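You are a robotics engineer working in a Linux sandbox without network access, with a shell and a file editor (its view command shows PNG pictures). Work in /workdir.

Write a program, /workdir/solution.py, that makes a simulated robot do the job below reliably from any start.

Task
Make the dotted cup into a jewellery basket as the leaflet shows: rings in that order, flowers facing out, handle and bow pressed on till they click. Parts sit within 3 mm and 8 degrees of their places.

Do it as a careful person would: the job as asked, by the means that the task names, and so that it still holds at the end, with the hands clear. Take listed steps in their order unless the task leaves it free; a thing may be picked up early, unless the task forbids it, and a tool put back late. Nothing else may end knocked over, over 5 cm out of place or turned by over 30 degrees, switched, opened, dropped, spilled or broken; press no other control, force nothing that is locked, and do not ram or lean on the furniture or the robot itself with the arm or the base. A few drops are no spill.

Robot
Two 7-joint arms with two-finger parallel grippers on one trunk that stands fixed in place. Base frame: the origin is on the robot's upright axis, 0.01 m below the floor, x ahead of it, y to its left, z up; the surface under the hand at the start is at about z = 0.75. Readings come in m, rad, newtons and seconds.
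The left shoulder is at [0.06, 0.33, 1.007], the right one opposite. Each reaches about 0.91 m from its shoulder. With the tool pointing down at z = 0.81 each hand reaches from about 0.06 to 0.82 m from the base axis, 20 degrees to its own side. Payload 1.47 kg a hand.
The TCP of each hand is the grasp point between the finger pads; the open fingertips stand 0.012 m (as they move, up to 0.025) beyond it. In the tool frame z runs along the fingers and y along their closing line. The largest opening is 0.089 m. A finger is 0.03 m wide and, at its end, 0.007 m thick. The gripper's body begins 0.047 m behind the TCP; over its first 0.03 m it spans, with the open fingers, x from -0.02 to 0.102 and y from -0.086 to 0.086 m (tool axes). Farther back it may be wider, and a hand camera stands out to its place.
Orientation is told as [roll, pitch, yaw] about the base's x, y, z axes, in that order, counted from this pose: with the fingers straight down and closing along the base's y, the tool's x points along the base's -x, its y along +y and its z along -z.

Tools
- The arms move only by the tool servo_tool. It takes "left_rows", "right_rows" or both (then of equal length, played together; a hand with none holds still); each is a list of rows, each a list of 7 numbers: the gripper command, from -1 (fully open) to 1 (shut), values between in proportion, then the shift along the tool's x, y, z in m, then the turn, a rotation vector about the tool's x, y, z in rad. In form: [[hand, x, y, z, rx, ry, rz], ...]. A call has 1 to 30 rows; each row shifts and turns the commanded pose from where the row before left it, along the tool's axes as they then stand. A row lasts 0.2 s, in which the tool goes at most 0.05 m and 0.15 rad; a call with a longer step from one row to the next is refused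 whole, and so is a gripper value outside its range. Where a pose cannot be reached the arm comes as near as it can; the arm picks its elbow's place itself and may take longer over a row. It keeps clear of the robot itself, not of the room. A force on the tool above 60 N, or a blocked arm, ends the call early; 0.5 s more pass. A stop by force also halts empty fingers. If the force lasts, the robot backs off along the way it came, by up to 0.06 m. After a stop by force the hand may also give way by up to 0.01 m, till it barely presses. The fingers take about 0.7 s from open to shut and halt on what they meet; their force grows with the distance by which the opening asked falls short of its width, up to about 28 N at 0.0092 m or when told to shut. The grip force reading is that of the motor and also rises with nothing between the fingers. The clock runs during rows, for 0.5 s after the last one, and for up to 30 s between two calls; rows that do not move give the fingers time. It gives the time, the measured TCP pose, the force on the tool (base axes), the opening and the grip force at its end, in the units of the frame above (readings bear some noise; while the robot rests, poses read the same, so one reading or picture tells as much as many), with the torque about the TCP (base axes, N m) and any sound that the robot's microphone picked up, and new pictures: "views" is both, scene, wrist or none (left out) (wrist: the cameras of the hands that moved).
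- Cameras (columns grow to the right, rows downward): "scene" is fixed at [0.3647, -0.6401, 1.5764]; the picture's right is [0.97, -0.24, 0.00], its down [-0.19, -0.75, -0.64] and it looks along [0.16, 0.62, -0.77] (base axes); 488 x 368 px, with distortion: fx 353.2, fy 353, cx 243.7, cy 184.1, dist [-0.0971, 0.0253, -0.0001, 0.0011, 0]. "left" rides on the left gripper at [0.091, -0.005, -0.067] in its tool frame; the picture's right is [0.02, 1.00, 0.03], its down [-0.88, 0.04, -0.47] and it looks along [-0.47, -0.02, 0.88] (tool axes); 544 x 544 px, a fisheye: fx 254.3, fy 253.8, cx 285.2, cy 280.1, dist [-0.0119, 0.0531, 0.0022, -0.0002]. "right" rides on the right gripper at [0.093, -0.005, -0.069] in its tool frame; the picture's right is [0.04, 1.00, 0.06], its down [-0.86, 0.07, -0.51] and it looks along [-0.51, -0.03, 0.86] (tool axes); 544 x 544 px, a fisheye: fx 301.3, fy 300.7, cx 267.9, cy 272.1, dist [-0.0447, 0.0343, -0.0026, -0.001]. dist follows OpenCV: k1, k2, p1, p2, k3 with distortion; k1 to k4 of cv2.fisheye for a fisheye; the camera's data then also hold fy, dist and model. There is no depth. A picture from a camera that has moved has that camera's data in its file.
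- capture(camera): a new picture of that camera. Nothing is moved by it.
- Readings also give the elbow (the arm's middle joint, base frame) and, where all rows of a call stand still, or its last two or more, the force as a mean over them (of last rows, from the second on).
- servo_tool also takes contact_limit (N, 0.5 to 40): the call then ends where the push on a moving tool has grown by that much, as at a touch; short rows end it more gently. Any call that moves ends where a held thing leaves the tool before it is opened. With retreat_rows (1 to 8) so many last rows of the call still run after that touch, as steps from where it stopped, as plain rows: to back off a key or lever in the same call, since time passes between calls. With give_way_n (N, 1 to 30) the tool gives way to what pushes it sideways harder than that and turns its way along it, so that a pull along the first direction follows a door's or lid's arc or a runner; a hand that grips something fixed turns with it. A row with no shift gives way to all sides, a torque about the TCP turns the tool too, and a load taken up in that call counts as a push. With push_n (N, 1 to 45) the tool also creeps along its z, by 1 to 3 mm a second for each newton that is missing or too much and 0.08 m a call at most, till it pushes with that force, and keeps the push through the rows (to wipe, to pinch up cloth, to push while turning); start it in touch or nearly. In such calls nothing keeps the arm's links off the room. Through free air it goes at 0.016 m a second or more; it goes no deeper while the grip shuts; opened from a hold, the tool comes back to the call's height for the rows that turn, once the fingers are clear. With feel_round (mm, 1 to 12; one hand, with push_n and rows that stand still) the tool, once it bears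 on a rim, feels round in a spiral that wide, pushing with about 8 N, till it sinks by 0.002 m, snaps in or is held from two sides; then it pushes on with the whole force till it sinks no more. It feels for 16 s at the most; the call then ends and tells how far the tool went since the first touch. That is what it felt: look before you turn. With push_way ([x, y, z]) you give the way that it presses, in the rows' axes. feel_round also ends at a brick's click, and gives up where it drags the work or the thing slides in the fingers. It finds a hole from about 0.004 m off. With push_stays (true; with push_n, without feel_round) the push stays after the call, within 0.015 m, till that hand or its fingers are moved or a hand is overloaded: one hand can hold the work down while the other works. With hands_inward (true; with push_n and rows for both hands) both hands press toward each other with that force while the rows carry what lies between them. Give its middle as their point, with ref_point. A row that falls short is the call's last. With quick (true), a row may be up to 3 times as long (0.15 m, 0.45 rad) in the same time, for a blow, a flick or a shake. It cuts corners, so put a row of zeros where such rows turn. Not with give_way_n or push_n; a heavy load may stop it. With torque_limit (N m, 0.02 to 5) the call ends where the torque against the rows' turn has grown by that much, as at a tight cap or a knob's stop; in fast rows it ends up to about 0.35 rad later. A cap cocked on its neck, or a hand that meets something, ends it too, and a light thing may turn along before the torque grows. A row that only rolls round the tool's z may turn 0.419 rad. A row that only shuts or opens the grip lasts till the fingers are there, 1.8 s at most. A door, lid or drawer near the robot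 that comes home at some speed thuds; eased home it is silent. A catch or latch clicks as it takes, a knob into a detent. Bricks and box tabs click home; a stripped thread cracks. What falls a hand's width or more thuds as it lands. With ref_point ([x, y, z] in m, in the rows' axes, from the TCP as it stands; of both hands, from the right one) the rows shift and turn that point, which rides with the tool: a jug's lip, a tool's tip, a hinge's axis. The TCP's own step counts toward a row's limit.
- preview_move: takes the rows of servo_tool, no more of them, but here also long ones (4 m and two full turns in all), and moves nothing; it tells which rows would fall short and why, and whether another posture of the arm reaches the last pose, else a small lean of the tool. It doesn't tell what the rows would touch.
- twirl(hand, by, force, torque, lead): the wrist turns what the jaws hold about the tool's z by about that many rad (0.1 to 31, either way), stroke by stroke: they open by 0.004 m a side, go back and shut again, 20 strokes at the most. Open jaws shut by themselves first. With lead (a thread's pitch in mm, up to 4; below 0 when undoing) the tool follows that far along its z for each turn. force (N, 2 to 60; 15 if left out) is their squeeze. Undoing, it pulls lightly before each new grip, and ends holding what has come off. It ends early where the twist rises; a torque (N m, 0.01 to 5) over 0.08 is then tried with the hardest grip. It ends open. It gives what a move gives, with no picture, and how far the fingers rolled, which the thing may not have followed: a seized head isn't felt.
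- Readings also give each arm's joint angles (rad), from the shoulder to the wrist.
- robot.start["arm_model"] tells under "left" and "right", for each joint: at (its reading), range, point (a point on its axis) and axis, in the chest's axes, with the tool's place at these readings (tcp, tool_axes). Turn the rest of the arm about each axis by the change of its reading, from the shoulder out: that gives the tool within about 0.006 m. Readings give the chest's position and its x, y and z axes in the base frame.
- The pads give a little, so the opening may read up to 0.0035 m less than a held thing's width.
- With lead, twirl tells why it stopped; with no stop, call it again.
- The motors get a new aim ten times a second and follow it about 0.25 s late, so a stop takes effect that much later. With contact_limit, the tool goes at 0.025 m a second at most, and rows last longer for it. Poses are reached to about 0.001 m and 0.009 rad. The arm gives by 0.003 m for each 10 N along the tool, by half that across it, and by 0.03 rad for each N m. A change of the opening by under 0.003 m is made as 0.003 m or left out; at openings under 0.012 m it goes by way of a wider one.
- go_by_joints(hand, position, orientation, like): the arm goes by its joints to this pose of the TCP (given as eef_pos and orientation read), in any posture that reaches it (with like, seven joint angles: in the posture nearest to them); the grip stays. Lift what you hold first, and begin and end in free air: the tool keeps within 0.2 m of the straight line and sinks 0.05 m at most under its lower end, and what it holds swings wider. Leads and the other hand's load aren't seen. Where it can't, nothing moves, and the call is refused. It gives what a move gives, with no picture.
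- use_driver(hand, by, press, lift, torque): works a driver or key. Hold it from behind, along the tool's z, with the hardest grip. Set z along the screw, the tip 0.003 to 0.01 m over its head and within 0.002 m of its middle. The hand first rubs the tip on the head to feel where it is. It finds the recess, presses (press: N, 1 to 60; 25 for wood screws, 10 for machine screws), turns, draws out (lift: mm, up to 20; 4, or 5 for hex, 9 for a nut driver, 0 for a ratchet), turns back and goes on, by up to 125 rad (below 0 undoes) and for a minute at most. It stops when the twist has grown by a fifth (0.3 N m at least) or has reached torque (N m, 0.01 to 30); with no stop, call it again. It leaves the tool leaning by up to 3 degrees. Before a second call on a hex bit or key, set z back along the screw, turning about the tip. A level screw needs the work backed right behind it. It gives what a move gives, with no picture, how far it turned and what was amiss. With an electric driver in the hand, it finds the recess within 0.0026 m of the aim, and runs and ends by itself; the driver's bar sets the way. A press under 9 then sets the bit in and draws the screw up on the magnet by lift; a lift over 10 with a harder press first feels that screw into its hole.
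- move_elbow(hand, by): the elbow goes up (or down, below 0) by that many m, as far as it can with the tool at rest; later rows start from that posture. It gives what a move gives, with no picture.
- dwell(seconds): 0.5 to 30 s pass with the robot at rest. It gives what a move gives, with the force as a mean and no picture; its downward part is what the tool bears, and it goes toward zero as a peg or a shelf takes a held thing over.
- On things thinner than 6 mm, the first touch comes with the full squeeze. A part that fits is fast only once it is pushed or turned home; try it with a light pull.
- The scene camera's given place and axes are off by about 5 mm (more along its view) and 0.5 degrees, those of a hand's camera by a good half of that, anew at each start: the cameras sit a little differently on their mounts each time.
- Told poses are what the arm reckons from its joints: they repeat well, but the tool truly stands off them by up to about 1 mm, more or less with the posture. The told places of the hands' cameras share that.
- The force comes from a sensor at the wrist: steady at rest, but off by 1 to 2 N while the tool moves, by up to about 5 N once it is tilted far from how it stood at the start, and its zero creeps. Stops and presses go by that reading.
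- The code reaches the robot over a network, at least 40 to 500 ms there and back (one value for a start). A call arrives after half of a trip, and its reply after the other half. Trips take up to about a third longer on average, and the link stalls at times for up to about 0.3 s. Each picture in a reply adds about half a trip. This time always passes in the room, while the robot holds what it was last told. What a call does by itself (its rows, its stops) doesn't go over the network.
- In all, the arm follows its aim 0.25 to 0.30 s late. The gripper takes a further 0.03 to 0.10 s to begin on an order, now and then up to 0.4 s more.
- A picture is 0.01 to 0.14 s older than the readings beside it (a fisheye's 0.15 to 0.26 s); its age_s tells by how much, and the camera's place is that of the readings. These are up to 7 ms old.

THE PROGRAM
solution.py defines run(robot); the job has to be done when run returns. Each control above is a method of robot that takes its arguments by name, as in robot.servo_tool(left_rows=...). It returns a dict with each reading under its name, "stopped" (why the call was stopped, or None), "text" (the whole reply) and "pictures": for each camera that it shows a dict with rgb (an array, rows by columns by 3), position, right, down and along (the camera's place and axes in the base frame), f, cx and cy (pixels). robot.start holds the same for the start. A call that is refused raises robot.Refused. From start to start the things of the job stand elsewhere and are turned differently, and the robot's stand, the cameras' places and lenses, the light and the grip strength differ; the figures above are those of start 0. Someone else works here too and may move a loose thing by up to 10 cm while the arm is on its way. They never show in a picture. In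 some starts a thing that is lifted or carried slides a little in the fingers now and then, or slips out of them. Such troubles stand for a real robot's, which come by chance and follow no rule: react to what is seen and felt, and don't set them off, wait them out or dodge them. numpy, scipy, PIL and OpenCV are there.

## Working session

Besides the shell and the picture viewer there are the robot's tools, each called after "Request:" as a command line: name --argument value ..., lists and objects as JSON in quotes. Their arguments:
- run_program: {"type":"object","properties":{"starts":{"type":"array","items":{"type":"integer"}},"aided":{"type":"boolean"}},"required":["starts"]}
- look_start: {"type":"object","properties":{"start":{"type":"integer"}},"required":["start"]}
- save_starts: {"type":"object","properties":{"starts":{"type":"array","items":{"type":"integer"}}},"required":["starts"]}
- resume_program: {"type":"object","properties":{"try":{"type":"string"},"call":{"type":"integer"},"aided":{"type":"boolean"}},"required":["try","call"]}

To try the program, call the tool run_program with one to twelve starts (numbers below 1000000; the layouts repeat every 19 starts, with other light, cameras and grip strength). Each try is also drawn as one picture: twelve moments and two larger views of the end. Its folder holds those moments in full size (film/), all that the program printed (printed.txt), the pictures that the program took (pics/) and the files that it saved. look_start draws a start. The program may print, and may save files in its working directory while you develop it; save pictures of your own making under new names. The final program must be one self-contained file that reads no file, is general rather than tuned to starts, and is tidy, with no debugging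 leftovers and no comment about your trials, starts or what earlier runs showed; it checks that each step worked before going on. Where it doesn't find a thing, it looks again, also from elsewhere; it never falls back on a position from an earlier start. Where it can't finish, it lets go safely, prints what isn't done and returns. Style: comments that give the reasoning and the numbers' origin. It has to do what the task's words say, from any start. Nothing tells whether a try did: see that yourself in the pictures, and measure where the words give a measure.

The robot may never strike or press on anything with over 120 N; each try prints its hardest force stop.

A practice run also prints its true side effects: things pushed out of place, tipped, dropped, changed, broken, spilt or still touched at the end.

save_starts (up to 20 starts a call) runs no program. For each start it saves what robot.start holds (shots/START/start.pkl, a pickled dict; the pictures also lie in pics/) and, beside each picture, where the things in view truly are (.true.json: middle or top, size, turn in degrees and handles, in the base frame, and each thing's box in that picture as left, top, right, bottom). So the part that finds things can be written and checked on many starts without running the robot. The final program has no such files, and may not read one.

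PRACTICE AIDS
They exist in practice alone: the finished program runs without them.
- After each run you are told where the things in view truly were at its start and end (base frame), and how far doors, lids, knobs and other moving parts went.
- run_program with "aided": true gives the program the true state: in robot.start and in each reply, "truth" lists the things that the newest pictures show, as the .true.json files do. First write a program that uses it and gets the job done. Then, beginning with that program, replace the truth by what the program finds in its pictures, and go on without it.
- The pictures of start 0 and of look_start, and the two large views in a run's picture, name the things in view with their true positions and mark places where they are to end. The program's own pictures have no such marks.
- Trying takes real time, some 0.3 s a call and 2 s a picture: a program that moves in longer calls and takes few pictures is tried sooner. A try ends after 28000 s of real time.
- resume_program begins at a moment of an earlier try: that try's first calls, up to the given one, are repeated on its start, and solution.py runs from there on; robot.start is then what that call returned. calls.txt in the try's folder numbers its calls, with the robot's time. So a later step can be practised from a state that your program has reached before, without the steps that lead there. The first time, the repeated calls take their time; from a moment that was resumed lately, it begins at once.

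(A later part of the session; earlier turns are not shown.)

```bash
cd /workdir && cat src/80_job.py
```

```text
# ---------------------------------------------------------------- the job

WORK_SPOT = np.array([0.38, 0.0])  # both hands reach it from all sides


def free_spot(bench, name, wish, room):
    """The place on the bare table near the wished one that has about this much room around it."""
    spots = np.mgrid[0.3:0.5:0.01, -0.4:0.4:0.02, :1].reshape(3, -1).T + Z * bench.table
    gaps = np.min([body.distance(spots + Z * 2 * MM) + (0.04 if body.name in BOARDS else 0)
                   for body in bench.standing(name, *bench.seated)], 0)
    return spots[np.argmin(np.linalg.norm(spots[:, :2] - wish, axis=1) + 3 * np.maximum(room - gaps, 0))]


def move_cup(bench):
    """Stands the cup before the robot with room around it, its sockets to the left and right."""
    bench.inspect(CUP)
    spot = shift(free_spot(bench, CUP, WORK_SPOT, 0.13))
    if apart(bench.cup.pose, spot)[0] > 0.03:
        way = first(plan(bench, bench.cup, [spot @ turn(Z * (yaw - 90) * DEG)]) for yaw in (0, 20, -20, 45, -45))
        if not way:
            raise Setback('no hand can move the cup')
        take(bench.cup, way)
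        set_down(way.arm, way.goal)
        bench.cup.pose = frame(Z, bench.cup.pose[:3, 0], bench.under(bench.cup))


def fetch_cup(bench):
    move_cup(bench)
    bench.gauge()


def entry(bench, name):
    """From the part's place to where it is just clear of the basket and starts its way in."""
    if name == POST:
        way = (0, 7, CUP_HEIGHT)  # off the middle, for its disc is as wide as the gap between the sockets
    elif name in RINGS:
        way = Z * (CUP_FLOOR + POST_HEIGHT + 4 - bench.cup.inward(release(bench, name)[:3, 3])[2] / MM)
    elif name in PEGS:
        return release(bench, name)[:3, 2] * (PEG_SLOT + 3) * MM * bench.size
    else:
        way = Z * (SOCKET_DEPTH + 3 if name == HANDLE else CLIP_DEPTH + ROD_RADIUS + 4)
    return bench.cup.pose[:3, :3] @ way * MM * bench.size


def release(bench, name):
    """The pose at which the fingers let the part go."""
    pose = bench.place_of(name).pose
    if name in RINGS:  # the fingers don't fit any deeper into the cup, so the first two drop a little
        return above(pose, max(bench.cup.outward(Z * 19 * MM)[2] - pose[2, 3], 1.5 * MM))
    if name in PEGS:   # in line with the wall, and just short of bearing on the rim, which would jolt the cup
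        top = shift(Z * PEG_SLOT * MM * bench.size)
        return above(pose @ top @ turn(X * 2 * DEG) @ inverse(top), 0.5 * MM)
    return above(pose, MM * (name == POST))


def goals_of(bench, name):
    return spun(release(bench, name), 360 if name in PEGS else 180 if name in (HANDLE, BOW) else 15)


def plan_detour(bench, body, goals, hover):
    """A plan to put a part that lies awkwardly down again, nearer and turned so that it can be taken right.

    If it lies on the wrong face, the fingers have no room to lay it on the right one. It is then
    let go aslant, a few mm above the table, and tips over by itself.
    """
    name = body.name
    spot = free_spot(bench, name, (0.42, 0.24 * bench.nearer_arm(body).side), 0.12)

    def tumble(part):
        aslant = ([laid(name, spot + Z * 0.01, body.size, down, yaw).pose for yaw in range(0, 360, 30)]
                  for down in TUMBLES.get(name, []))
        return first(plan(bench, part, poses, rough=True) for poses in aslant)

    def by_way_of(downs, onward):
        offers = []
        for down, yaw in itertools.product(downs, range(0, 360, 45)):
            staged = laid(name, spot, body.size, down, yaw)
            way = plan(bench, body, spun(staged.pose, 15 if is_round(staged) else 360), rough=True)
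            then = way and onward(staged)
            if then:
                offers.append((way.grip.cost + 2 * then.grip.cost, way))
        return first(way for _, way in sorted(offers, key=COST))

    return (by_way_of(GOOD_RESTS[name], lambda staged: plan(bench, staged, goals, hover))
            or tumble(body) or by_way_of([-body.pose[2, :3]], tumble))


def pick_up(bench, name, hover):
    """Takes the part in a grip with which it can be put in its place; gives the arm."""
    for _ in range(4):
        bench.inspect(name)
        part, goals = bench.things[name], goals_of(bench, name)
        direct = plan(bench, part, goals, hover)
        way = direct or plan_detour(bench, part, goals, hover)
        if way:
            take(part, way)
            if direct:
                return way.arm
            set_down(way.arm, way.goal)
        elif bench.from_cup(part) < 0.1:  # it has fallen so near that the cup is in the way
            move_cup(bench)
            bench.review(basket_views(bench))
        else:
            break
    raise Setback(f'no hand can take the {name} as it lies')


def watch(arm, pose, way_in):
    """Takes the other camera to where it sees the part's lower end, from across this camera's view."""
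    tool, other = shift(way_in) @ pose @ arm.grasp, arm.other
    part, = arm.load(tool)
    points = part.outward(part.shape.cloud[part.shape.cloud[:, 2] < 8 * MM][::4])
    spot, hand = Body(part.shape, part.pose, 0.01), arm.hand(tool)
    own, back = (heading(place - spot.middle) for place in ((tool @ arm.bracket)[:3, 3], other.shoulder))

    def merit(side):
        seen = 1 - hand.hides(points, spot.middle + 0.17 * side, 3 * MM).mean()
        return seen * (0.6 + abs(np.sin(heading(side) - own))) + 0.4 * np.cos(heading(side) - back)

    # The post's top shows only from steeply above, the slot of the bow's clip only from the side.
    lean = 48 if part.name in RINGS else 84 if part.name == BOW else 62
    sides = [carry(turn(Z * (back + angle * DEG)) @ turn(Y * lean * DEG), Z) for angle in range(-120, 121, 20)]
    sides.sort(key=merit, reverse=True)
    way = [arm.hand(stop) for stop in descent(pose @ arm.grasp, way_in[2] + HOVER)[::2]]
    other.open_up()
    if not any(other.look_at(spot, sides + Z * higher, distances, way) for higher, distances in
               ((0, (0.15, 0.18, 0.22)), (-0.3, (0.17, 0.22, 0.28)), (0.4, (0.2, 0.26, 0.33)))):
        raise Setback(f'the {other.name} hand gets no view of the {part.name}')


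def align(arm, spin):
    """Holds the part at the start of its way in, as both hands' cameras see it and the basket."""
    bench, name = arm.bench, arm.held.name
    for _ in range(4):
        views = [arm.view(), arm.other.view()]
        bench.review(views)
        part = sight_load(arm, views)
        # Fitted together, part and basket share each picture's error, which then drops out.
        loose = {part: leeway(MM, 0), bench.cup: leeway((MM, MM, 0.5 * MM), (0, 0, DEG))}
        post = [bench.in_basket(POST, bench.seated[POST])] if name in RINGS else []
        fit(views, {**loose, **dict.fromkeys(post, leeway(MM, 0))}, bench.standing(CUP, POST), 0.5 * MM,
            reaches=(2, 1, 1))
        for body in post:
            bench.note_seated(body)
        arm.grasp = inverse(part.pose) @ arm.tool
        goal = shift(entry(bench, name)) @ release(bench, name) @ spin
        if is_round(part):
            goal = frame(goal[:3, 2], part.pose[:3, 0], goal[:3, 3])
        distance, angle = apart(arm.load(arm.aim)[0].pose, goal)
        NOTE('align', name, (goal - arm.load(arm.aim)[0].pose)[:3, 3] / MM, angle / DEG)
        if arm.line(goal @ arm.grasp, 3 * MM, contact_limit=3) > 2 * MM:
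            raise Setback(f'the {name} met something above the basket')
        if distance < 0.8 * MM and angle < 2 * DEG:
            break


def press(arm, most):
    """Pushes down step by step till it clicks, the force is at its most or the part slides; then eases off."""
    bench, start = arm.bench, arm.aim
    bench.settle()
    rest = arm.reading('force')[2]
    while not bench.clicked and arm.reading('force')[2] - rest < most and apart(start, arm.tool)[0] < 6 * MM:
        # A millimetre adds about 2 N. The loaded arm also bends aside, which would drag the cup.
        aside = (arm.tool - start)[:3, 3] * (1, 1, 0)
        if arm.line(shift(-Z * MM - 0.6 * aside) @ arm.aim, 0.7 * MM):
            break
    NOTE('press', bench.clicked, arm.reading('force')[2] - rest, (arm.tool - start)[:3, 3] / MM)
    arm.line(above(start, arm.tool[2, 3] - start[2, 3]), MM)


def pushing_ways(arm, name):
    """Straight ways in for the shut fingertips, which lie across the handle, to 6 mm above the part.

    To make room for a hand that holds the part, this one leans and presses with its tips' corner,
    which is rounded by 4.5 mm.
    """
    part = arm.bench.place_of(name)
    top = part.outward(Z * (KNOT_HEIGHT if name == BOW else HANDLE_HEIGHT + ROD_RADIUS) * MM)
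    for lean, side in itertools.product((0, 18, -18, 28, -28, 38, -38), (1, -1)):
        corner = np.array([12.2 * MM * np.sign(lean), 0, fingertip(0) - 4.5 * MM])
        tool = frame(-Z, side * part.pose[:3, 1], top + Z * 4.5 * MM) @ turn(-Y * lean * DEG) @ shift(-corner)
        if any(arm.room_to_other(joints, False) > 0 for joints in arm.postures(tool, 0.18, 1)):
            yield [above(tool, 6 * MM) @ shift(-Z * back) for back in np.linspace(0.03, 0, 5)]


def push_home(arm, name):
    """Presses on the part's top with the empty hand, and takes that away again."""
    if not arm.other.held:
        arm.other.park()
    for _ in range(2):
        arm.narrow(0)
        before = arm.joints
        for way in pushing_ways(arm, name):
            if any(arm.follows(joints, way) and arm.travel(joints) for joints in arm.postures(way[0], bend=1)):
                if not arm.line(way[-1], 3 * MM, contact_limit=3):
                    arm.line(above(way[-1], -8 * MM), MM, contact_limit=3)
                    press(arm, 50)
                arm.line(way[0], 4 * MM)
                if not arm.travel(before):
                    arm.park()
                return
        arm.park()


def insert(arm):
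    """Runs the part down its way in, presses it home if it clicks, and lets it go."""
    bench, name, start = arm.bench, arm.held.name, arm.aim
    way_in = entry(bench, name)
    beyond = 3 * MM if name in (HANDLE, BOW) else 0  # these go on till they bear
    goal = shift(-way_in - unit(way_in) * beyond) @ start
    bench.clicked = False
    short = arm.line(goal, MM, contact_limit=2.5) - beyond
    NOTE('insert', name, short / MM, bench.clicked)
    if short < 4 * MM and name in (HANDLE, BOW):
        press(arm, 10)  # beyond that, a weak grip lets them slide
        if name == BOW and not bench.clicked:  # let go now, it would topple off the rod
            push_home(arm.other, BOW)
    if short >= 4 * MM or name == BOW and not bench.clicked:
        arm.line(start, 2 * MM)
        raise Setback(f'the {name} did not go home')
    let_go(arm)
    bench.note_seated(bench.place_of(name))


def sits(bench, name, views):
    """Whether the views show the part at its place; a peg, anywhere along the rim."""
    bench.review(views)
    place = bench.in_basket(name, bench.seated[name]) if name in (POST, *PEGS) else bench.place_of(name)
    others = [body for body in bench.around(place) if body.name not in (CUP, *RINGS)]
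    others.append(Body(SHAPES[CUP], bench.cup.pose, bench.size, CUP))
    guesses, play = [place], leeway(MM, 2 * DEG)
    if name in RINGS:  # one ring is easily taken for the next, so what counts is the height of the stack
        guesses = [Body(RING_TOP, above(place.pose, more * RING_HEIGHT * MM), bench.size, name) for more in (-1, 0, 1)]
        play = leeway((MM, MM, 0), 0)
    part = seek(views, guesses, 2 * MM, [0], play, others)
    NOTE('sits', name, part.match, (part.middle - place.middle) / MM)
    return part.match > 0.45 and np.linalg.norm(part.middle - place.middle) < (3.5 if name in RINGS else 2.5) * MM


def basket_views(bench):
    arm = min(bench.arms, key=lambda arm: np.linalg.norm(arm.tool[:3, 3] - bench.cup.middle))
    return arm.close_ups(bench.cup, (0, 10), (-60, 35), (60, 35))


def confirm(bench, name, views=None):
    """Checks that the part is in its place, if in doubt by close-ups. If it isn't, it counts as lost."""
    if views and sits(bench, name, views) or sits(bench, name, basket_views(bench)):
        return True
    place = bench.place_of(name)
    del bench.seated[name]
    bench.things[name] = Body(SHAPES[name], place.pose, bench.size, name)
    bench.cup.shape = bench.shape_of(CUP)
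    return False


def install(bench, name):
    """One go at putting a part in its place, from whatever state the last go has left."""
    if not bench.cup.match:
        bench.inspect(CUP)
    part = bench.things.get(name)
    if part and not part.match and bench.from_cup(part) < 0.05 and name != BOW:
        bench.note_seated(bench.place_of(name))  # dropped over the basket, it may have fallen right
        bench.clicked = False
    if name not in bench.seated or not confirm(bench, name):
        hover = entry(bench, name)[2] + 0.015
        arm = next((arm for arm in bench.arms if arm.held), None) or pick_up(bench, name, hover)
        end = stance(arm, Grip(0, arm.grasp, arm.width), goals_of(bench, name), bench.standing(),
                     (4 * MM,), hover, (2.5 * MM, MM, -0.5 * MM))
        if not end:
            set_down(arm, arm.held.pose)
            raise Setback(f'the {name} sits wrongly in the fingers')
        spin = inverse(release(bench, name)) @ end[0]
        bring(arm, end[0], hover)
        watch(arm, end[0], entry(bench, name))
        align(arm, spin)
        insert(arm)
        arm.open_up()
        if not confirm(bench, name, [arm.view(), arm.other.view()]):
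            raise Setback(f'the {name} did not stay in its place')
    if name == HANDLE and not bench.clicked:
        push_home(min(bench.arms, key=lambda arm: np.linalg.norm(arm.tool[:3, 3] - bench.cup.middle)), HANDLE)
        if not bench.clicked:
            raise Setback('the handle did not click')


def offset(bench, name):
    """How far the post or a peg sits beside its place. A peg's twist counts too: 8 degrees as 2.5 mm."""
    part, goal = bench.in_basket(name, bench.seated[name]), bench.place_of(name)
    off = goal.inward(part.middle) - goal.shape.middle
    twist = abs(rotvec(inverse(goal.pose) @ part.pose)[2]) / (8 * DEG) * 2.5 * MM
    return np.hypot(*off[:2]) if name == POST else max(abs(off[0]), twist)


def true_up(bench, name):
    """Sets the post or a peg right again if it has slid: lifts it a little and moves it."""
    # The rings have 2 mm of play on the post, which leaves it 1 mm. Each touch may jolt the
    # other parts, so at the end less is asked.
    limit = (2 if HANDLE in bench.seated else 1 if name == POST else 1.4) * MM
    for _ in range(2):
        if offset(bench, name) > limit:
            bench.review(basket_views(bench))
        part, goal = bench.in_basket(name, bench.seated[name]), bench.place_of(name)
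        way = offset(bench, name) > limit and plan(bench, part, spun(part.pose, 15 if is_round(part) else 360))
        if not way:
            return
        move = shift(goal.middle - part.middle) if is_round(part) else goal.pose @ inverse(part.pose)
        take_hold(part, way)
        tool = move @ way.arm.aim
        way.arm.line(above(tool, way.arm.aim[2, 3] - tool[2, 3] + 0.7 * MM), 0.7 * MM)
        let_go(way.arm)
    bench.review(basket_views(bench))


def draw_back(bench, empty):
    """After a setback the hands go up and aside; if empty, what they hold goes back where it was."""
    bench.settle()
    for arm in sorted(bench.arms, key=lambda arm: bool(arm.held)):
        if arm.held and arm.held.name in bench.seated:
            let_go(arm)
        if arm.hand_room(arm.tool, [body for body in bench.standing() if body.match or body.name not in bench.things]) < 0.015:
            arm.line(above(arm.aim, 0.05), 4 * MM, contact_limit=10)
        if arm.held and (empty or arm.held.name == CUP):
            set_down(arm, arm.held.pose)
        if not arm.held or not bench.cup.match:
            arm.park()


def persist(bench, step, *arguments, goes=8):
    """Gives a step several goes. A part in the hand is kept for one more go before it is taken anew."""
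    for go in range(goes):
        try:
            if go:
                draw_back(bench, empty=go % 2 == 0)
            return step(bench, *arguments)
        except Setback as setback:
            print(f'Setback: {setback}.')
            NOTE('SETBACK', setback)
            last = setback
    raise last


def put_on(bench, name):
    """Puts the part in its place, and sets right what has been jolted by that."""
    TAG(name)
    persist(bench, install, name)
    if name not in RINGS or all(ring in bench.seated for ring in RINGS):
        for loose in (POST, *PEGS):
            if loose in bench.seated:
                with contextlib.suppress(Setback):
                    persist(bench, true_up, loose, goes=3)


def make_basket(bench, to_do):
    """Takes the leaflet's steps in their order, and strikes each off the list when it is done."""
    persist(bench, Bench.survey)
    order = persist(bench, Bench.read_leaflet)
    persist(bench, fetch_cup)
    persist(bench, Bench.tell_rings_apart)
    for name in (POST, *order, *PEGS, HANDLE, BOW):
        put_on(bench, name)
        to_do.remove(name)
    views = persist(bench, basket_views)
    for name in PEGS:  # they only hang on the rim, and the cup has been pressed on since
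        to_do.append(name)
        if not confirm(bench, name, views):
            put_on(bench, name)
        if offset(bench, name) < 2.5 * MM:
            to_do.remove(name)


def clear_hands(bench):
    """Puts back what a hand still holds, or else lowers it till it touches; then parks the arms."""
    with contextlib.suppress(Setback):
        persist(bench, draw_back, True, goes=2)
    for arm in bench.arms:
        with contextlib.suppress(Setback):
            if arm.held:
                arm.line(above(arm.aim, bench.table - arm.load()[0].bottom), 2 * MM, contact_limit=2)
                let_go(arm)
            arm.park()


def run(robot):
    bench, to_do = Bench(robot), [POST, *RINGS, *PEGS, HANDLE, BOW]
    try:
        make_basket(bench, to_do)
    except Setback as setback:
        print(f'Cannot go on: {setback}.')
    finally:
        clear_hands(bench)
    print(f'Not in place: {", ".join(to_do)}.' if to_do else 'The basket is finished.')
```

```bash
cd /workdir && cat src/00_head.py src/10_geometry.py src/20_models.py
```

```text
"""Builds the jewellery basket: ring post, four rings, two flower pegs, handle and bow.

Seeing. There is no depth, so every thing has a model of convex pieces, whose edges are fitted to
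several pictures of the hand cameras. The same models keep the arms clear of the things. The
cameras' true places on the hands, the table's height, the kit's size, the order of the rings and
the place of every thing are all measured anew.

Working. The cup is first stood where both hands reach it. Then, part by part, one hand brings the
part while the other hand's camera looks on from the side, so that part and cup are lined up in the
same pair of pictures. Handle and bow are pressed till the microphone hears them click. Each part
is looked at in its place before the next is taken.

Mishaps. Whatever doesn't look or feel as it should raises a Setback. The hands then draw back, what
is lost is looked for, and the step is done again from the state that is found.
"""
import collections
import contextlib
import functools
import itertools
import operator

import cv2
import numpy as np
from scipy.spatial import ConvexHull, cKDTree
from scipy.spatial.transform import Rotation

MM, DEG = 1e-3, np.pi / 180
X, Y, Z = np.eye(3)
COST = operator.itemgetter(0)  # offers are sorted by the cost that leads them


def first(offers):
    return next(filter(None, offers), None)


# ---------------------------------------------------------------- poses (4 x 4 matrices)

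def unit(v):
    v = np.asarray(v, float)
    return v / (np.linalg.norm(v, axis=-1, keepdims=True) + 1e-12)


def rigid(axes, place=(0, 0, 0)):
    pose = np.eye(4)
    pose[:3, :3], pose[:3, 3] = axes, place
    return pose


def shift(by):
    return rigid(np.eye(3), by)


def turn(rotvec):
    return rigid(cv2.Rodrigues(np.asarray(rotvec, float))[0])


def inverse(pose):
    return rigid(pose[:3, :3].T, -pose[:3, 3] @ pose[:3, :3])


def carry(pose, points):
    return np.asarray(points) @ pose[:3, :3].T + pose[:3, 3]


def rotvec(pose):
    return Rotation.from_matrix(pose[:3, :3]).as_rotvec()


def frame(z, x, place=(0, 0, 0)):
    """The pose with this z axis whose x axis comes nearest to the given one."""
    z = unit(z)
    y = unit(np.cross(z, x))
    return rigid(np.array([np.cross(y, z), y, z]).T, place)


def apart(a, b):
    """Distance and angle between two poses."""
    cosine = (np.trace(a[:3, :3].T @ b[:3, :3]) - 1) / 2
    return np.linalg.norm(a[:3, 3] - b[:3, 3]), np.arccos(np.clip(cosine, -1, 1))


def heading(v):
    return np.arctan2(v[1], v[0])


def wrap(angle, period=2 * np.pi):
    return (angle + period / 2) % period - period / 2


# ---------------------------------------------------------------- shapes

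# For each colour, a mix of log red, green and blue that is higher on it than on what is around.
TINGES = dict(white=(-0.6, 0, 1), black=(-1, 0, 0), red=(1, -1, 0), blue=(-1, 0, 1),
              yellow=(0, 1, -1), paper=(0, 0, 1), shiny=(0.5, 0.5, 0))


def box(x, y, z):
    """Corners of a box; each extent is (low, high), or one number for -n to n."""
    spans = [(-s, s) if np.isscalar(s) else s for s in (x, y, z)]
    return np.array(list(itertools.product(*spans)), float)


def circle(radius, z, at=(0, 0), count=24):
    a = np.arange(count) * 2 * np.pi / count
    return np.c_[at[0] + radius * np.cos(a), at[1] + radius * np.sin(a), np.full(count, z)]


def lathe(*profile, at=(0, 0), count=24):
    """Corners of a turned piece, from (radius, height) pairs."""
    return np.vstack([circle(r, z, at, count) for r, z in profile])


def spread(a, b, gap):
    """Middles of pieces no longer than gap along the segments a-b, and each one's segment."""
    counts = np.ceil(np.linalg.norm(b - a, axis=1) / gap - 1e-9).astype(int)
    which = np.repeat(np.arange(len(a)), counts)
    along = (np.concatenate([np.arange(n) for n in counts]) + 0.5)[:, None]
    steps = (b - a)[which] / counts[which, None]
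    return a[which] + along * steps, steps, which


class Piece:
    """A convex piece, given by its corners in mm. One that isn't drawn only hides and blocks."""

    def __init__(self, corners, colour='', drawn=True):
        self.corners, self.colour, self.drawn = corners * MM, colour, drawn
        self.hull = ConvexHull(self.corners)
        self.planes = np.unique(self.hull.equations.round(6), axis=0)

    def bare(self, rows, pieces):
        """Leaves out the points that are buried in other pieces, or on a seam within one colour."""
        for other in pieces:
            if other is not self and other.drawn:
                outside = (rows[:, 0] @ other.planes[:, :3].T + other.planes[:, 3]).max(1)
                rows = rows[outside > (0.02 if other.colour == self.colour else -0.02) * MM]
        return rows

    def edges(self, gap):
        """Bits of edge: middle, extent, the normals of the two faces, the way out, the tinge."""
        hull, normals = self.hull, self.hull.equations[:, :3]
        face, side = np.nonzero(hull.neighbors > np.arange(len(normals))[:, None])
        one, other = normals[face], normals[hull.neighbors[face, side]]
        real = (one * other).sum(1) < 0.9999
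        ends = [self.corners[hull.simplices[face, (side + k) % 3]][real] for k in (1, 2)]
        points, steps, which = spread(*ends, gap)
        one, other = one[real][which], other[real][which]
        tinge = np.broadcast_to(TINGES.get(self.colour, 0), points.shape)
        return np.stack([points, steps, one, other, one + other, tinge], 1)

    def skin(self, gap):
        """Points strewn over the faces, with their normals."""
        a, b, c = self.corners[self.hull.simplices].transpose(1, 0, 2)
        area = np.cumsum(np.linalg.norm(np.cross(b - a, c - a), axis=1)) / 2
        k = np.arange(int(area[-1] / gap ** 2) + 1) + 0.5
        face = np.searchsorted(area, k / len(k) * area[-1])
        u, v = np.sqrt(k * 0.7549 % 1)[:, None], (k * 0.5698 % 1)[:, None]  # an even sequence
        points = a[face] * (1 - u) + b[face] * u * (1 - v) + c[face] * u * v
        return np.stack([points, self.hull.equations[face, :3]], 1)


def brim(radius, z, colour, hole, at=(0, 0), count=24):
    """The edge of a level round face, or of a hole in one, in the form of Piece.edges."""
    points = circle(radius, z, at, count) * MM
    out = circle(1, 0, count=count)
    fields = (points, np.cross(Z, out) * radius * MM * 2 * np.pi / count, Z, 0,
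              -out if hole else out, TINGES.get(colour, 0))
    return np.stack([np.broadcast_to(field, points.shape) for field in fields], 1)


class Shape:
    """A union of convex pieces: what the cameras look for and the planner keeps clear of."""

    def __init__(self, pieces, marks=(), gap=1.5 * MM):
        self.pieces, self.planes = pieces, np.vstack([p.planes for p in pieces])
        self.starts = np.cumsum([0] + [len(p.planes) for p in pieces[:-1]])
        self.corners = np.vstack([p.corners for p in pieces])
        self.middle = (self.corners.min(0) + self.corners.max(0)) / 2
        self.radius = np.linalg.norm(self.corners - self.middle, axis=1).max()
        edges, skin, colours = list(marks), [], []
        for piece in pieces:
            if piece.drawn:
                edges.append(piece.bare(piece.edges(gap), pieces))
            skin.append(piece.bare(piece.skin(gap if piece.drawn else 2 * gap), pieces))
            colours += [piece.colour] * len(skin[-1])
        self.edges, self.skin, self.colours = np.vstack(edges), np.vstack(skin), np.array(colours)
        # Faces that meet at under 50 degrees are facets of a round surface: no line shows there.
        self.sharp = (self.edges[:, 2] * self.edges[:, 3]).sum(1) < np.cos(50 * DEG)
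        self.cloud = np.vstack([self.corners, self.skin[::3, 0]])
        self.core = self.skin[::5, 0] - 1.2 * MM * self.skin[::5, 1]

    def distance(self, points):
        """Roughly (never too much) how far the points lie from the nearest piece."""
        heights = points @ self.planes[:, :3].T + self.planes[:, 3]
        return np.maximum.reduceat(heights, self.starts, 1).min(1)

    def hides(self, points, eye, margin):
        """Which of the lines from the points to the eye pass through a piece grown by margin."""
        planes = self.planes.astype(np.float32)
        heights = points.astype(np.float32) @ planes[:, :3].T + (planes[:, 3] - np.float32(margin))
        climb = (eye - points).astype(np.float32) @ planes[:, :3].T
        crossing = -heights / np.where(climb == 0, np.float32(1e-12), climb)
        enter = np.maximum.reduceat(np.where(climb < 0, crossing, 0), self.starts, 1)
        leave = np.minimum.reduceat(np.where(climb >= 0, crossing, 1), self.starts, 1)
        return ((np.maximum(enter, 0) < leave) & (leave < 1)).any(1)


class Body:
    """A shape of some size at some pose in the base frame."""

    def __init__(self, shape, pose, size=1.0, name=''):
        self.shape, self.pose, self.size, self.name = shape, pose, size, name
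        self.match = 0.0  # how well it agreed with the pictures in which it was found

    def at(self, pose):
        return Body(self.shape, pose, self.size, self.name)

    def outward(self, points):
        return carry(self.pose, np.asarray(points) * self.size)

    def inward(self, points):
        return carry(inverse(self.pose), points) / self.size

    @property
    def middle(self):
        return self.outward(self.shape.middle)

    @property
    def radius(self):
        return self.shape.radius * self.size

    @property
    def bottom(self):
        return self.outward(self.shape.corners)[:, 2].min()

    def distance(self, points):
        return self.shape.distance(self.inward(points)) * self.size

    def hides(self, points, eye, margin):
        rays, middle = unit(points - eye), self.middle - eye
        near = middle @ middle - (rays @ middle) ** 2 < (self.radius + 2 * MM) ** 2
        hidden = np.zeros(len(points), bool)
        if near.any():
            hidden[near] = self.shape.hides(self.inward(points[near]), self.inward(eye), margin)
        return hidden


# ---------------------------------------------------------------- the things, in mm
# Measured in close-up pictures. The whole kit shares one size factor near 1, which is read off
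# the cup. Every part has z up as it sits in the finished basket, and x along the handle.

CUP_HEIGHT, CUP_RADIUS, CUP_FOOT, CUP_WALL, CUP_FLOOR = 50.8, 39.0, 34.2, 1.2, 4.8
SOCKET_AT, SOCKET_RADIUS, SOCKET_BORE, SOCKET_DEPTH = 32.45, 5.15, 3.7, 21.0
POST_HEIGHT, POST_RADIUS, DISC_HEIGHT, DISC_RADIUS = 48.0, 7.0, 4.0, 26.8
RING_HEIGHT, RING_RADIUS, RING_BORE = 6.0, 11.2, 8.8
PEG_LENGTH, PEG_SLOT = 32.0, 16.2
ROD_RADIUS, HANDLE_HEIGHT, CLIP_DEPTH = 2.35, 88.1, 5.5  # the last two up to the rod's middle
KNOT_HEIGHT, BOARD_HEIGHT, STUD_HEIGHT = 18.3, 5.0, 13.0
# Fixed on the two boards: studs for the rings on one; the handle's block and three fins on the other.
STUDS = [(0, -10), (70, -10), (0, -80), (70, -80)]
BLOCK, FINS = (-40, 30), [(60, -50), (0, -80), (-70, -80)]
SHEET = shift(Z * 4) @ turn(-X * 30 * DEG)  # the leaflet leans back
# Where on the sheet steps 3 to 6 each show their ring in a small box.
ICONS = [(90.5, 0, 262), (191, 0, 262), (-111.5, 0, 174.3), (-10.5, 0, 174.3)]


def cup_shape(*handle):
    outside = np.array([[CUP_FOOT, 0], [CUP_RADIUS, CUP_HEIGHT]])
    wall = lathe(*outside, *outside - (CUP_WALL, 0)).reshape(4, 24, 3)
    pieces = [Piece(wall[:, [k - 1, k]].reshape(-1, 3), drawn=False) for k in range(24)]
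    pieces.append(Piece(lathe((CUP_FOOT - 0.5, 0), (CUP_FOOT - 0.5, CUP_FLOOR)), drawn=False))
    # The red outside gives the outline, all but the rim, whose top is white.
    outline = Piece(lathe(*outside, count=72), 'red').edges(3 * MM)
    marks = [outline[outline[:, 0, 2] < (CUP_HEIGHT - 0.1) * MM],
             brim(CUP_RADIUS, CUP_HEIGHT, 'white', False, count=72),
             brim(CUP_RADIUS - CUP_WALL, CUP_HEIGHT, 'white', True, count=72)]
    for at in ((-SOCKET_AT, 0), (SOCKET_AT, 0)):
        pieces.append(Piece(lathe((3.5, 25), (SOCKET_RADIUS, CUP_HEIGHT), at=at, count=8), drawn=False))
        marks += [brim(SOCKET_RADIUS, CUP_HEIGHT, 'white', False, at, 16),
                  brim(SOCKET_BORE, CUP_HEIGHT, 'white', True, at, 16)]
    # Ten columns of three dots, one column behind each socket: they tell the cup's turn from any side.
    dot = brim(3.3, 0, 'white', False, count=8)
    for column, z in itertools.product(range(10), (7.6, 25, 42.3)):
        at = (np.interp(z, *outside.T[::-1]) * MM, 0, z * MM)
        pose = turn(Z * column * 36 * DEG) @ frame(X - 0.095 * Z, Y, at)
        marks.append(np.concatenate([carry(pose, dot[:, :1]), dot[:, 1:5] @ pose[:3, :3].T, dot[:, 5:]], 1))
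    pieces += [Piece(p.corners / MM + Z * (CUP_HEIGHT - SOCKET_DEPTH), p.colour) for p in handle]
    return Shape(pieces, marks, 3 * MM)


def post_shape():
    disc = lathe((DISC_RADIUS, 0), (DISC_RADIUS, DISC_HEIGHT), count=48)
    stem = lathe((POST_RADIUS, DISC_HEIGHT), (POST_RADIUS, 40), (3.5, POST_HEIGHT))
    return Shape([Piece(disc, 'blue'), Piece(stem, 'wood')], gap=2 * MM)


def ring_shape(top_only=False):
    band = Piece(lathe((RING_RADIUS, 0), (RING_RADIUS, RING_HEIGHT), count=32), drawn=not top_only)
    brims = [brim(radius, RING_HEIGHT, 'shiny' * top_only, radius == RING_BORE, count=32)
             for radius in (RING_BORE, RING_RADIUS)[:1 + top_only]]
    return Shape([band], brims, 2.3 * MM)


def slab(discs, back, front, bevel=0.0, count=12):
    """Corners of a plate in the x-z plane that spans the discs (x, z, radius)."""
    layers = [lathe((r - bevel, back), (r, back + bevel), (r, front - bevel), (r - bevel, front),
                    at=(x, z), count=count) for x, z, r in discs]
    return np.vstack(layers)[:, [0, 2, 1]]


def prongs(half_width, gap, mouth, outside, lead, length, colour):
    """The two sides of a slot that opens downward; gap, mouth and outside are half widths."""
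    one = np.vstack([box(half_width, (gap, outside), (lead, length)),
                     box(half_width, (mouth, outside), (0, lead))])
    return [Piece(one * (1, side, 1), colour) for side in (-1, 1)]


def peg_shape(colour):
    """The origin is in the mouth of the slot, and the flower faces along y."""
    petals = [slab([(x, z, 4.2)], 3.8, 6.6) for x, z, _ in circle(6.9, 0, (0, 14.2), 6)]
    return Shape([Piece(box(3.85, 3.7, (PEG_SLOT, PEG_LENGTH)), 'wood'),
                  *prongs(4.05, 1.4, 3.2, 3.8, 3, PEG_SLOT, 'wood'),
                  *[Piece(petal, colour) for petal in petals],
                  Piece(slab([(0, 14.2, 3.3)], 3.8, 7.6), drawn=False)], gap=1.4 * MM)


def handle_shape():
    """The origin lies between the tips of the legs; the middle two lengths are the white band."""
    half = np.array([(SOCKET_AT, 0, 1), (SOCKET_AT, 0, 29), (33.3, 0, 34), (34.7, 0, 40),
                     (35.8, 0, 46), (35.9, 0, 52), (34.5, 0, 60), (31.7, 0, 67.5), (27.9, 0, 74.6),
                     (22.5, 0, 80.8), (15.5, 0, 85.2), (7.7, 0, 87.3), (0, 0, HANDLE_HEIGHT)])
    line = np.vstack([half, half[-2::-1] * (-1, 1, 1)])
    ways = unit(np.diff(line, axis=0))
    ways = np.vstack([ways[:1], ways[1:] + ways[:-1], ways[-1:]])
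    hoops = [carry(frame(way, Y, at), circle(ROD_RADIUS, 0, count=12)) for at, way in zip(line, ways)]
    return Shape([Piece(np.vstack(pair), 'band' if np.vstack(pair)[:, 2].mean() > 87 else 'red')
                  for pair in zip(hoops, hoops[1:])], gap=2.5 * MM)


def bow_shape(colour):
    """The origin is in the mouth of the clip."""
    wing = slab([(18.4, 18.5, 4.5), (18.4, 10.5, 4.5), (2, 14.5, 1.9)], -4.05, 4.05, 1, 16)
    knot = slab([(x, z, 2) for x in (-3, 3) for z in (10, KNOT_HEIGHT - 2)], -5.2, 5.2, 1.2, 16)
    return Shape([Piece(corners, colour) for corners in (wing, wing * (-1, 1, 1), knot)]
                 + prongs(5.05, 2.85, 4.15, 5.55, 4.3, 8, colour), gap=1.4 * MM)


def board_shape(*fittings):
    plate = Piece(box(120, 130, (0, BOARD_HEIGHT)), 'board')
    return Shape([plate] + [Piece(corners + (*at, BOARD_HEIGHT), 'wood')
                            for corners, places in fittings for at in places], gap=3 * MM)


def leaflet_shape():
    """The origin is under the middle of the sheet's lower edge; y points away from the reader."""
    across, up = np.meshgrid(np.linspace(-210, 210, 9), np.linspace(2, 302, 7))
    sheet = carry(SHEET, [(u, v, w) for u, w in zip(across.flat, up.flat) for v in (0, 0.3)])
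    stand = np.vstack([sheet + (0, 1, -1), box(210, (1, 193), (0, 1))])
    return Shape([Piece(sheet), Piece(stand * (0.99, 1, 0.99), drawn=False)], gap=10 * MM)


def fingertip(opening):
    """How far the fingertips stand beyond the TCP; the fingers swing on links of 55 mm."""
    return np.sqrt((55 * MM) ** 2 - (opening / 2 - 8.94 * MM) ** 2) - 30.04 * MM


def rounded(half, y, z, radius):
    """A plate across x and z whose two far corners are rounded."""
    arc = [(half - radius + radius * np.cos(a), z[1] - radius + radius * np.sin(a))
           for a in np.linspace(0, np.pi / 2, 4)] + [(half, z[0])]
    return np.array([(side * u, level, v) for u, v in arc for side in (-1, 1) for level in y])


@functools.lru_cache(None)
def hand_shape(opening_mm):
    """The gripper in its tool frame. Only pads, plates and bosses are exact enough to be drawn."""
    finger = [(rounded(14.6, (0, 1.5), (-38.2, -0.8), 2.7), True),
              (rounded(16.7, (1.5, 6.45), (-39, 0), 4.5), True),
              (rounded(9, (6.45, 13.1), (-41, -9.7), 4), True),
              (np.vstack([box(17.5, (4, 17), (-53, -39.5)), box(14, (20, 32), (-68, -55))]), False),
              (box(14, (20, 63 - 0.24 * opening_mm), (-85, -55)), False)]
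    place = (0, 0.503 * opening_mm, fingertip(opening_mm * MM) / MM)
    pieces = [Piece((corners + place) * (1, side, 1), 'black', drawn)
              for corners, drawn in finger for side in (-1, 1)]
    housing = np.vstack([box(25, 50, (-48, -47)), box(38, 53, (-150, -110))])
    plug = box((-55, 0), 18, (-127, -88))
    camera = np.vstack([box((74, 112), 19, (-106, -80)), box((80, 105), 19, (-80, -58))])
    return Shape(pieces + [Piece(c, drawn=False) for c in (housing, plug, camera)], gap=3 * MM)


CUP, POST, HANDLE, BOW, LEAFLET = 'cup', 'ring post', 'handle', 'bow', 'leaflet'
WHITE_PEG, YELLOW_PEG = PEGS = 'white flower peg', 'yellow flower peg'
RINGS = 'gold ring', 'silver ring', 'red stone ring', 'blue stone ring'
RING_BOARD, TRIM_BOARD = BOARDS = 'ring board', 'trim board'
SHAPES = {CUP: cup_shape(), POST: post_shape(), HANDLE: handle_shape(), BOW: bow_shape('white'),
          WHITE_PEG: peg_shape('white'), YELLOW_PEG: peg_shape('yellow'),
          **dict.fromkeys(RINGS, ring_shape()), LEAFLET: leaflet_shape(),
          RING_BOARD: board_shape((lathe((RING_RADIUS, 0), (RING_RADIUS, 8)), STUDS),
                                  (lathe((6, 8), (6, 13)), STUDS)),
          TRIM_BOARD: board_shape((box(42, 8, (0, 16)), [BLOCK]), (box(12, 2.2, (0, 15.7)), FINS[:1]),
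                                  (box(12, 6, (0, 3.6)), FINS[1:]), (box(12, 1, (3.6, 21.7)), FINS[1:]))}
# Held up or on the basket, the pale parts show their shaded sides: their colour is no guide then.
ALOFT = {**SHAPES, BOW: bow_shape(''), **dict.fromkeys(PEGS, peg_shape(''))}
CUP_WITH_HANDLE, RING_TOP = cup_shape(*SHAPES[HANDLE].pieces), ring_shape(top_only=True)
```

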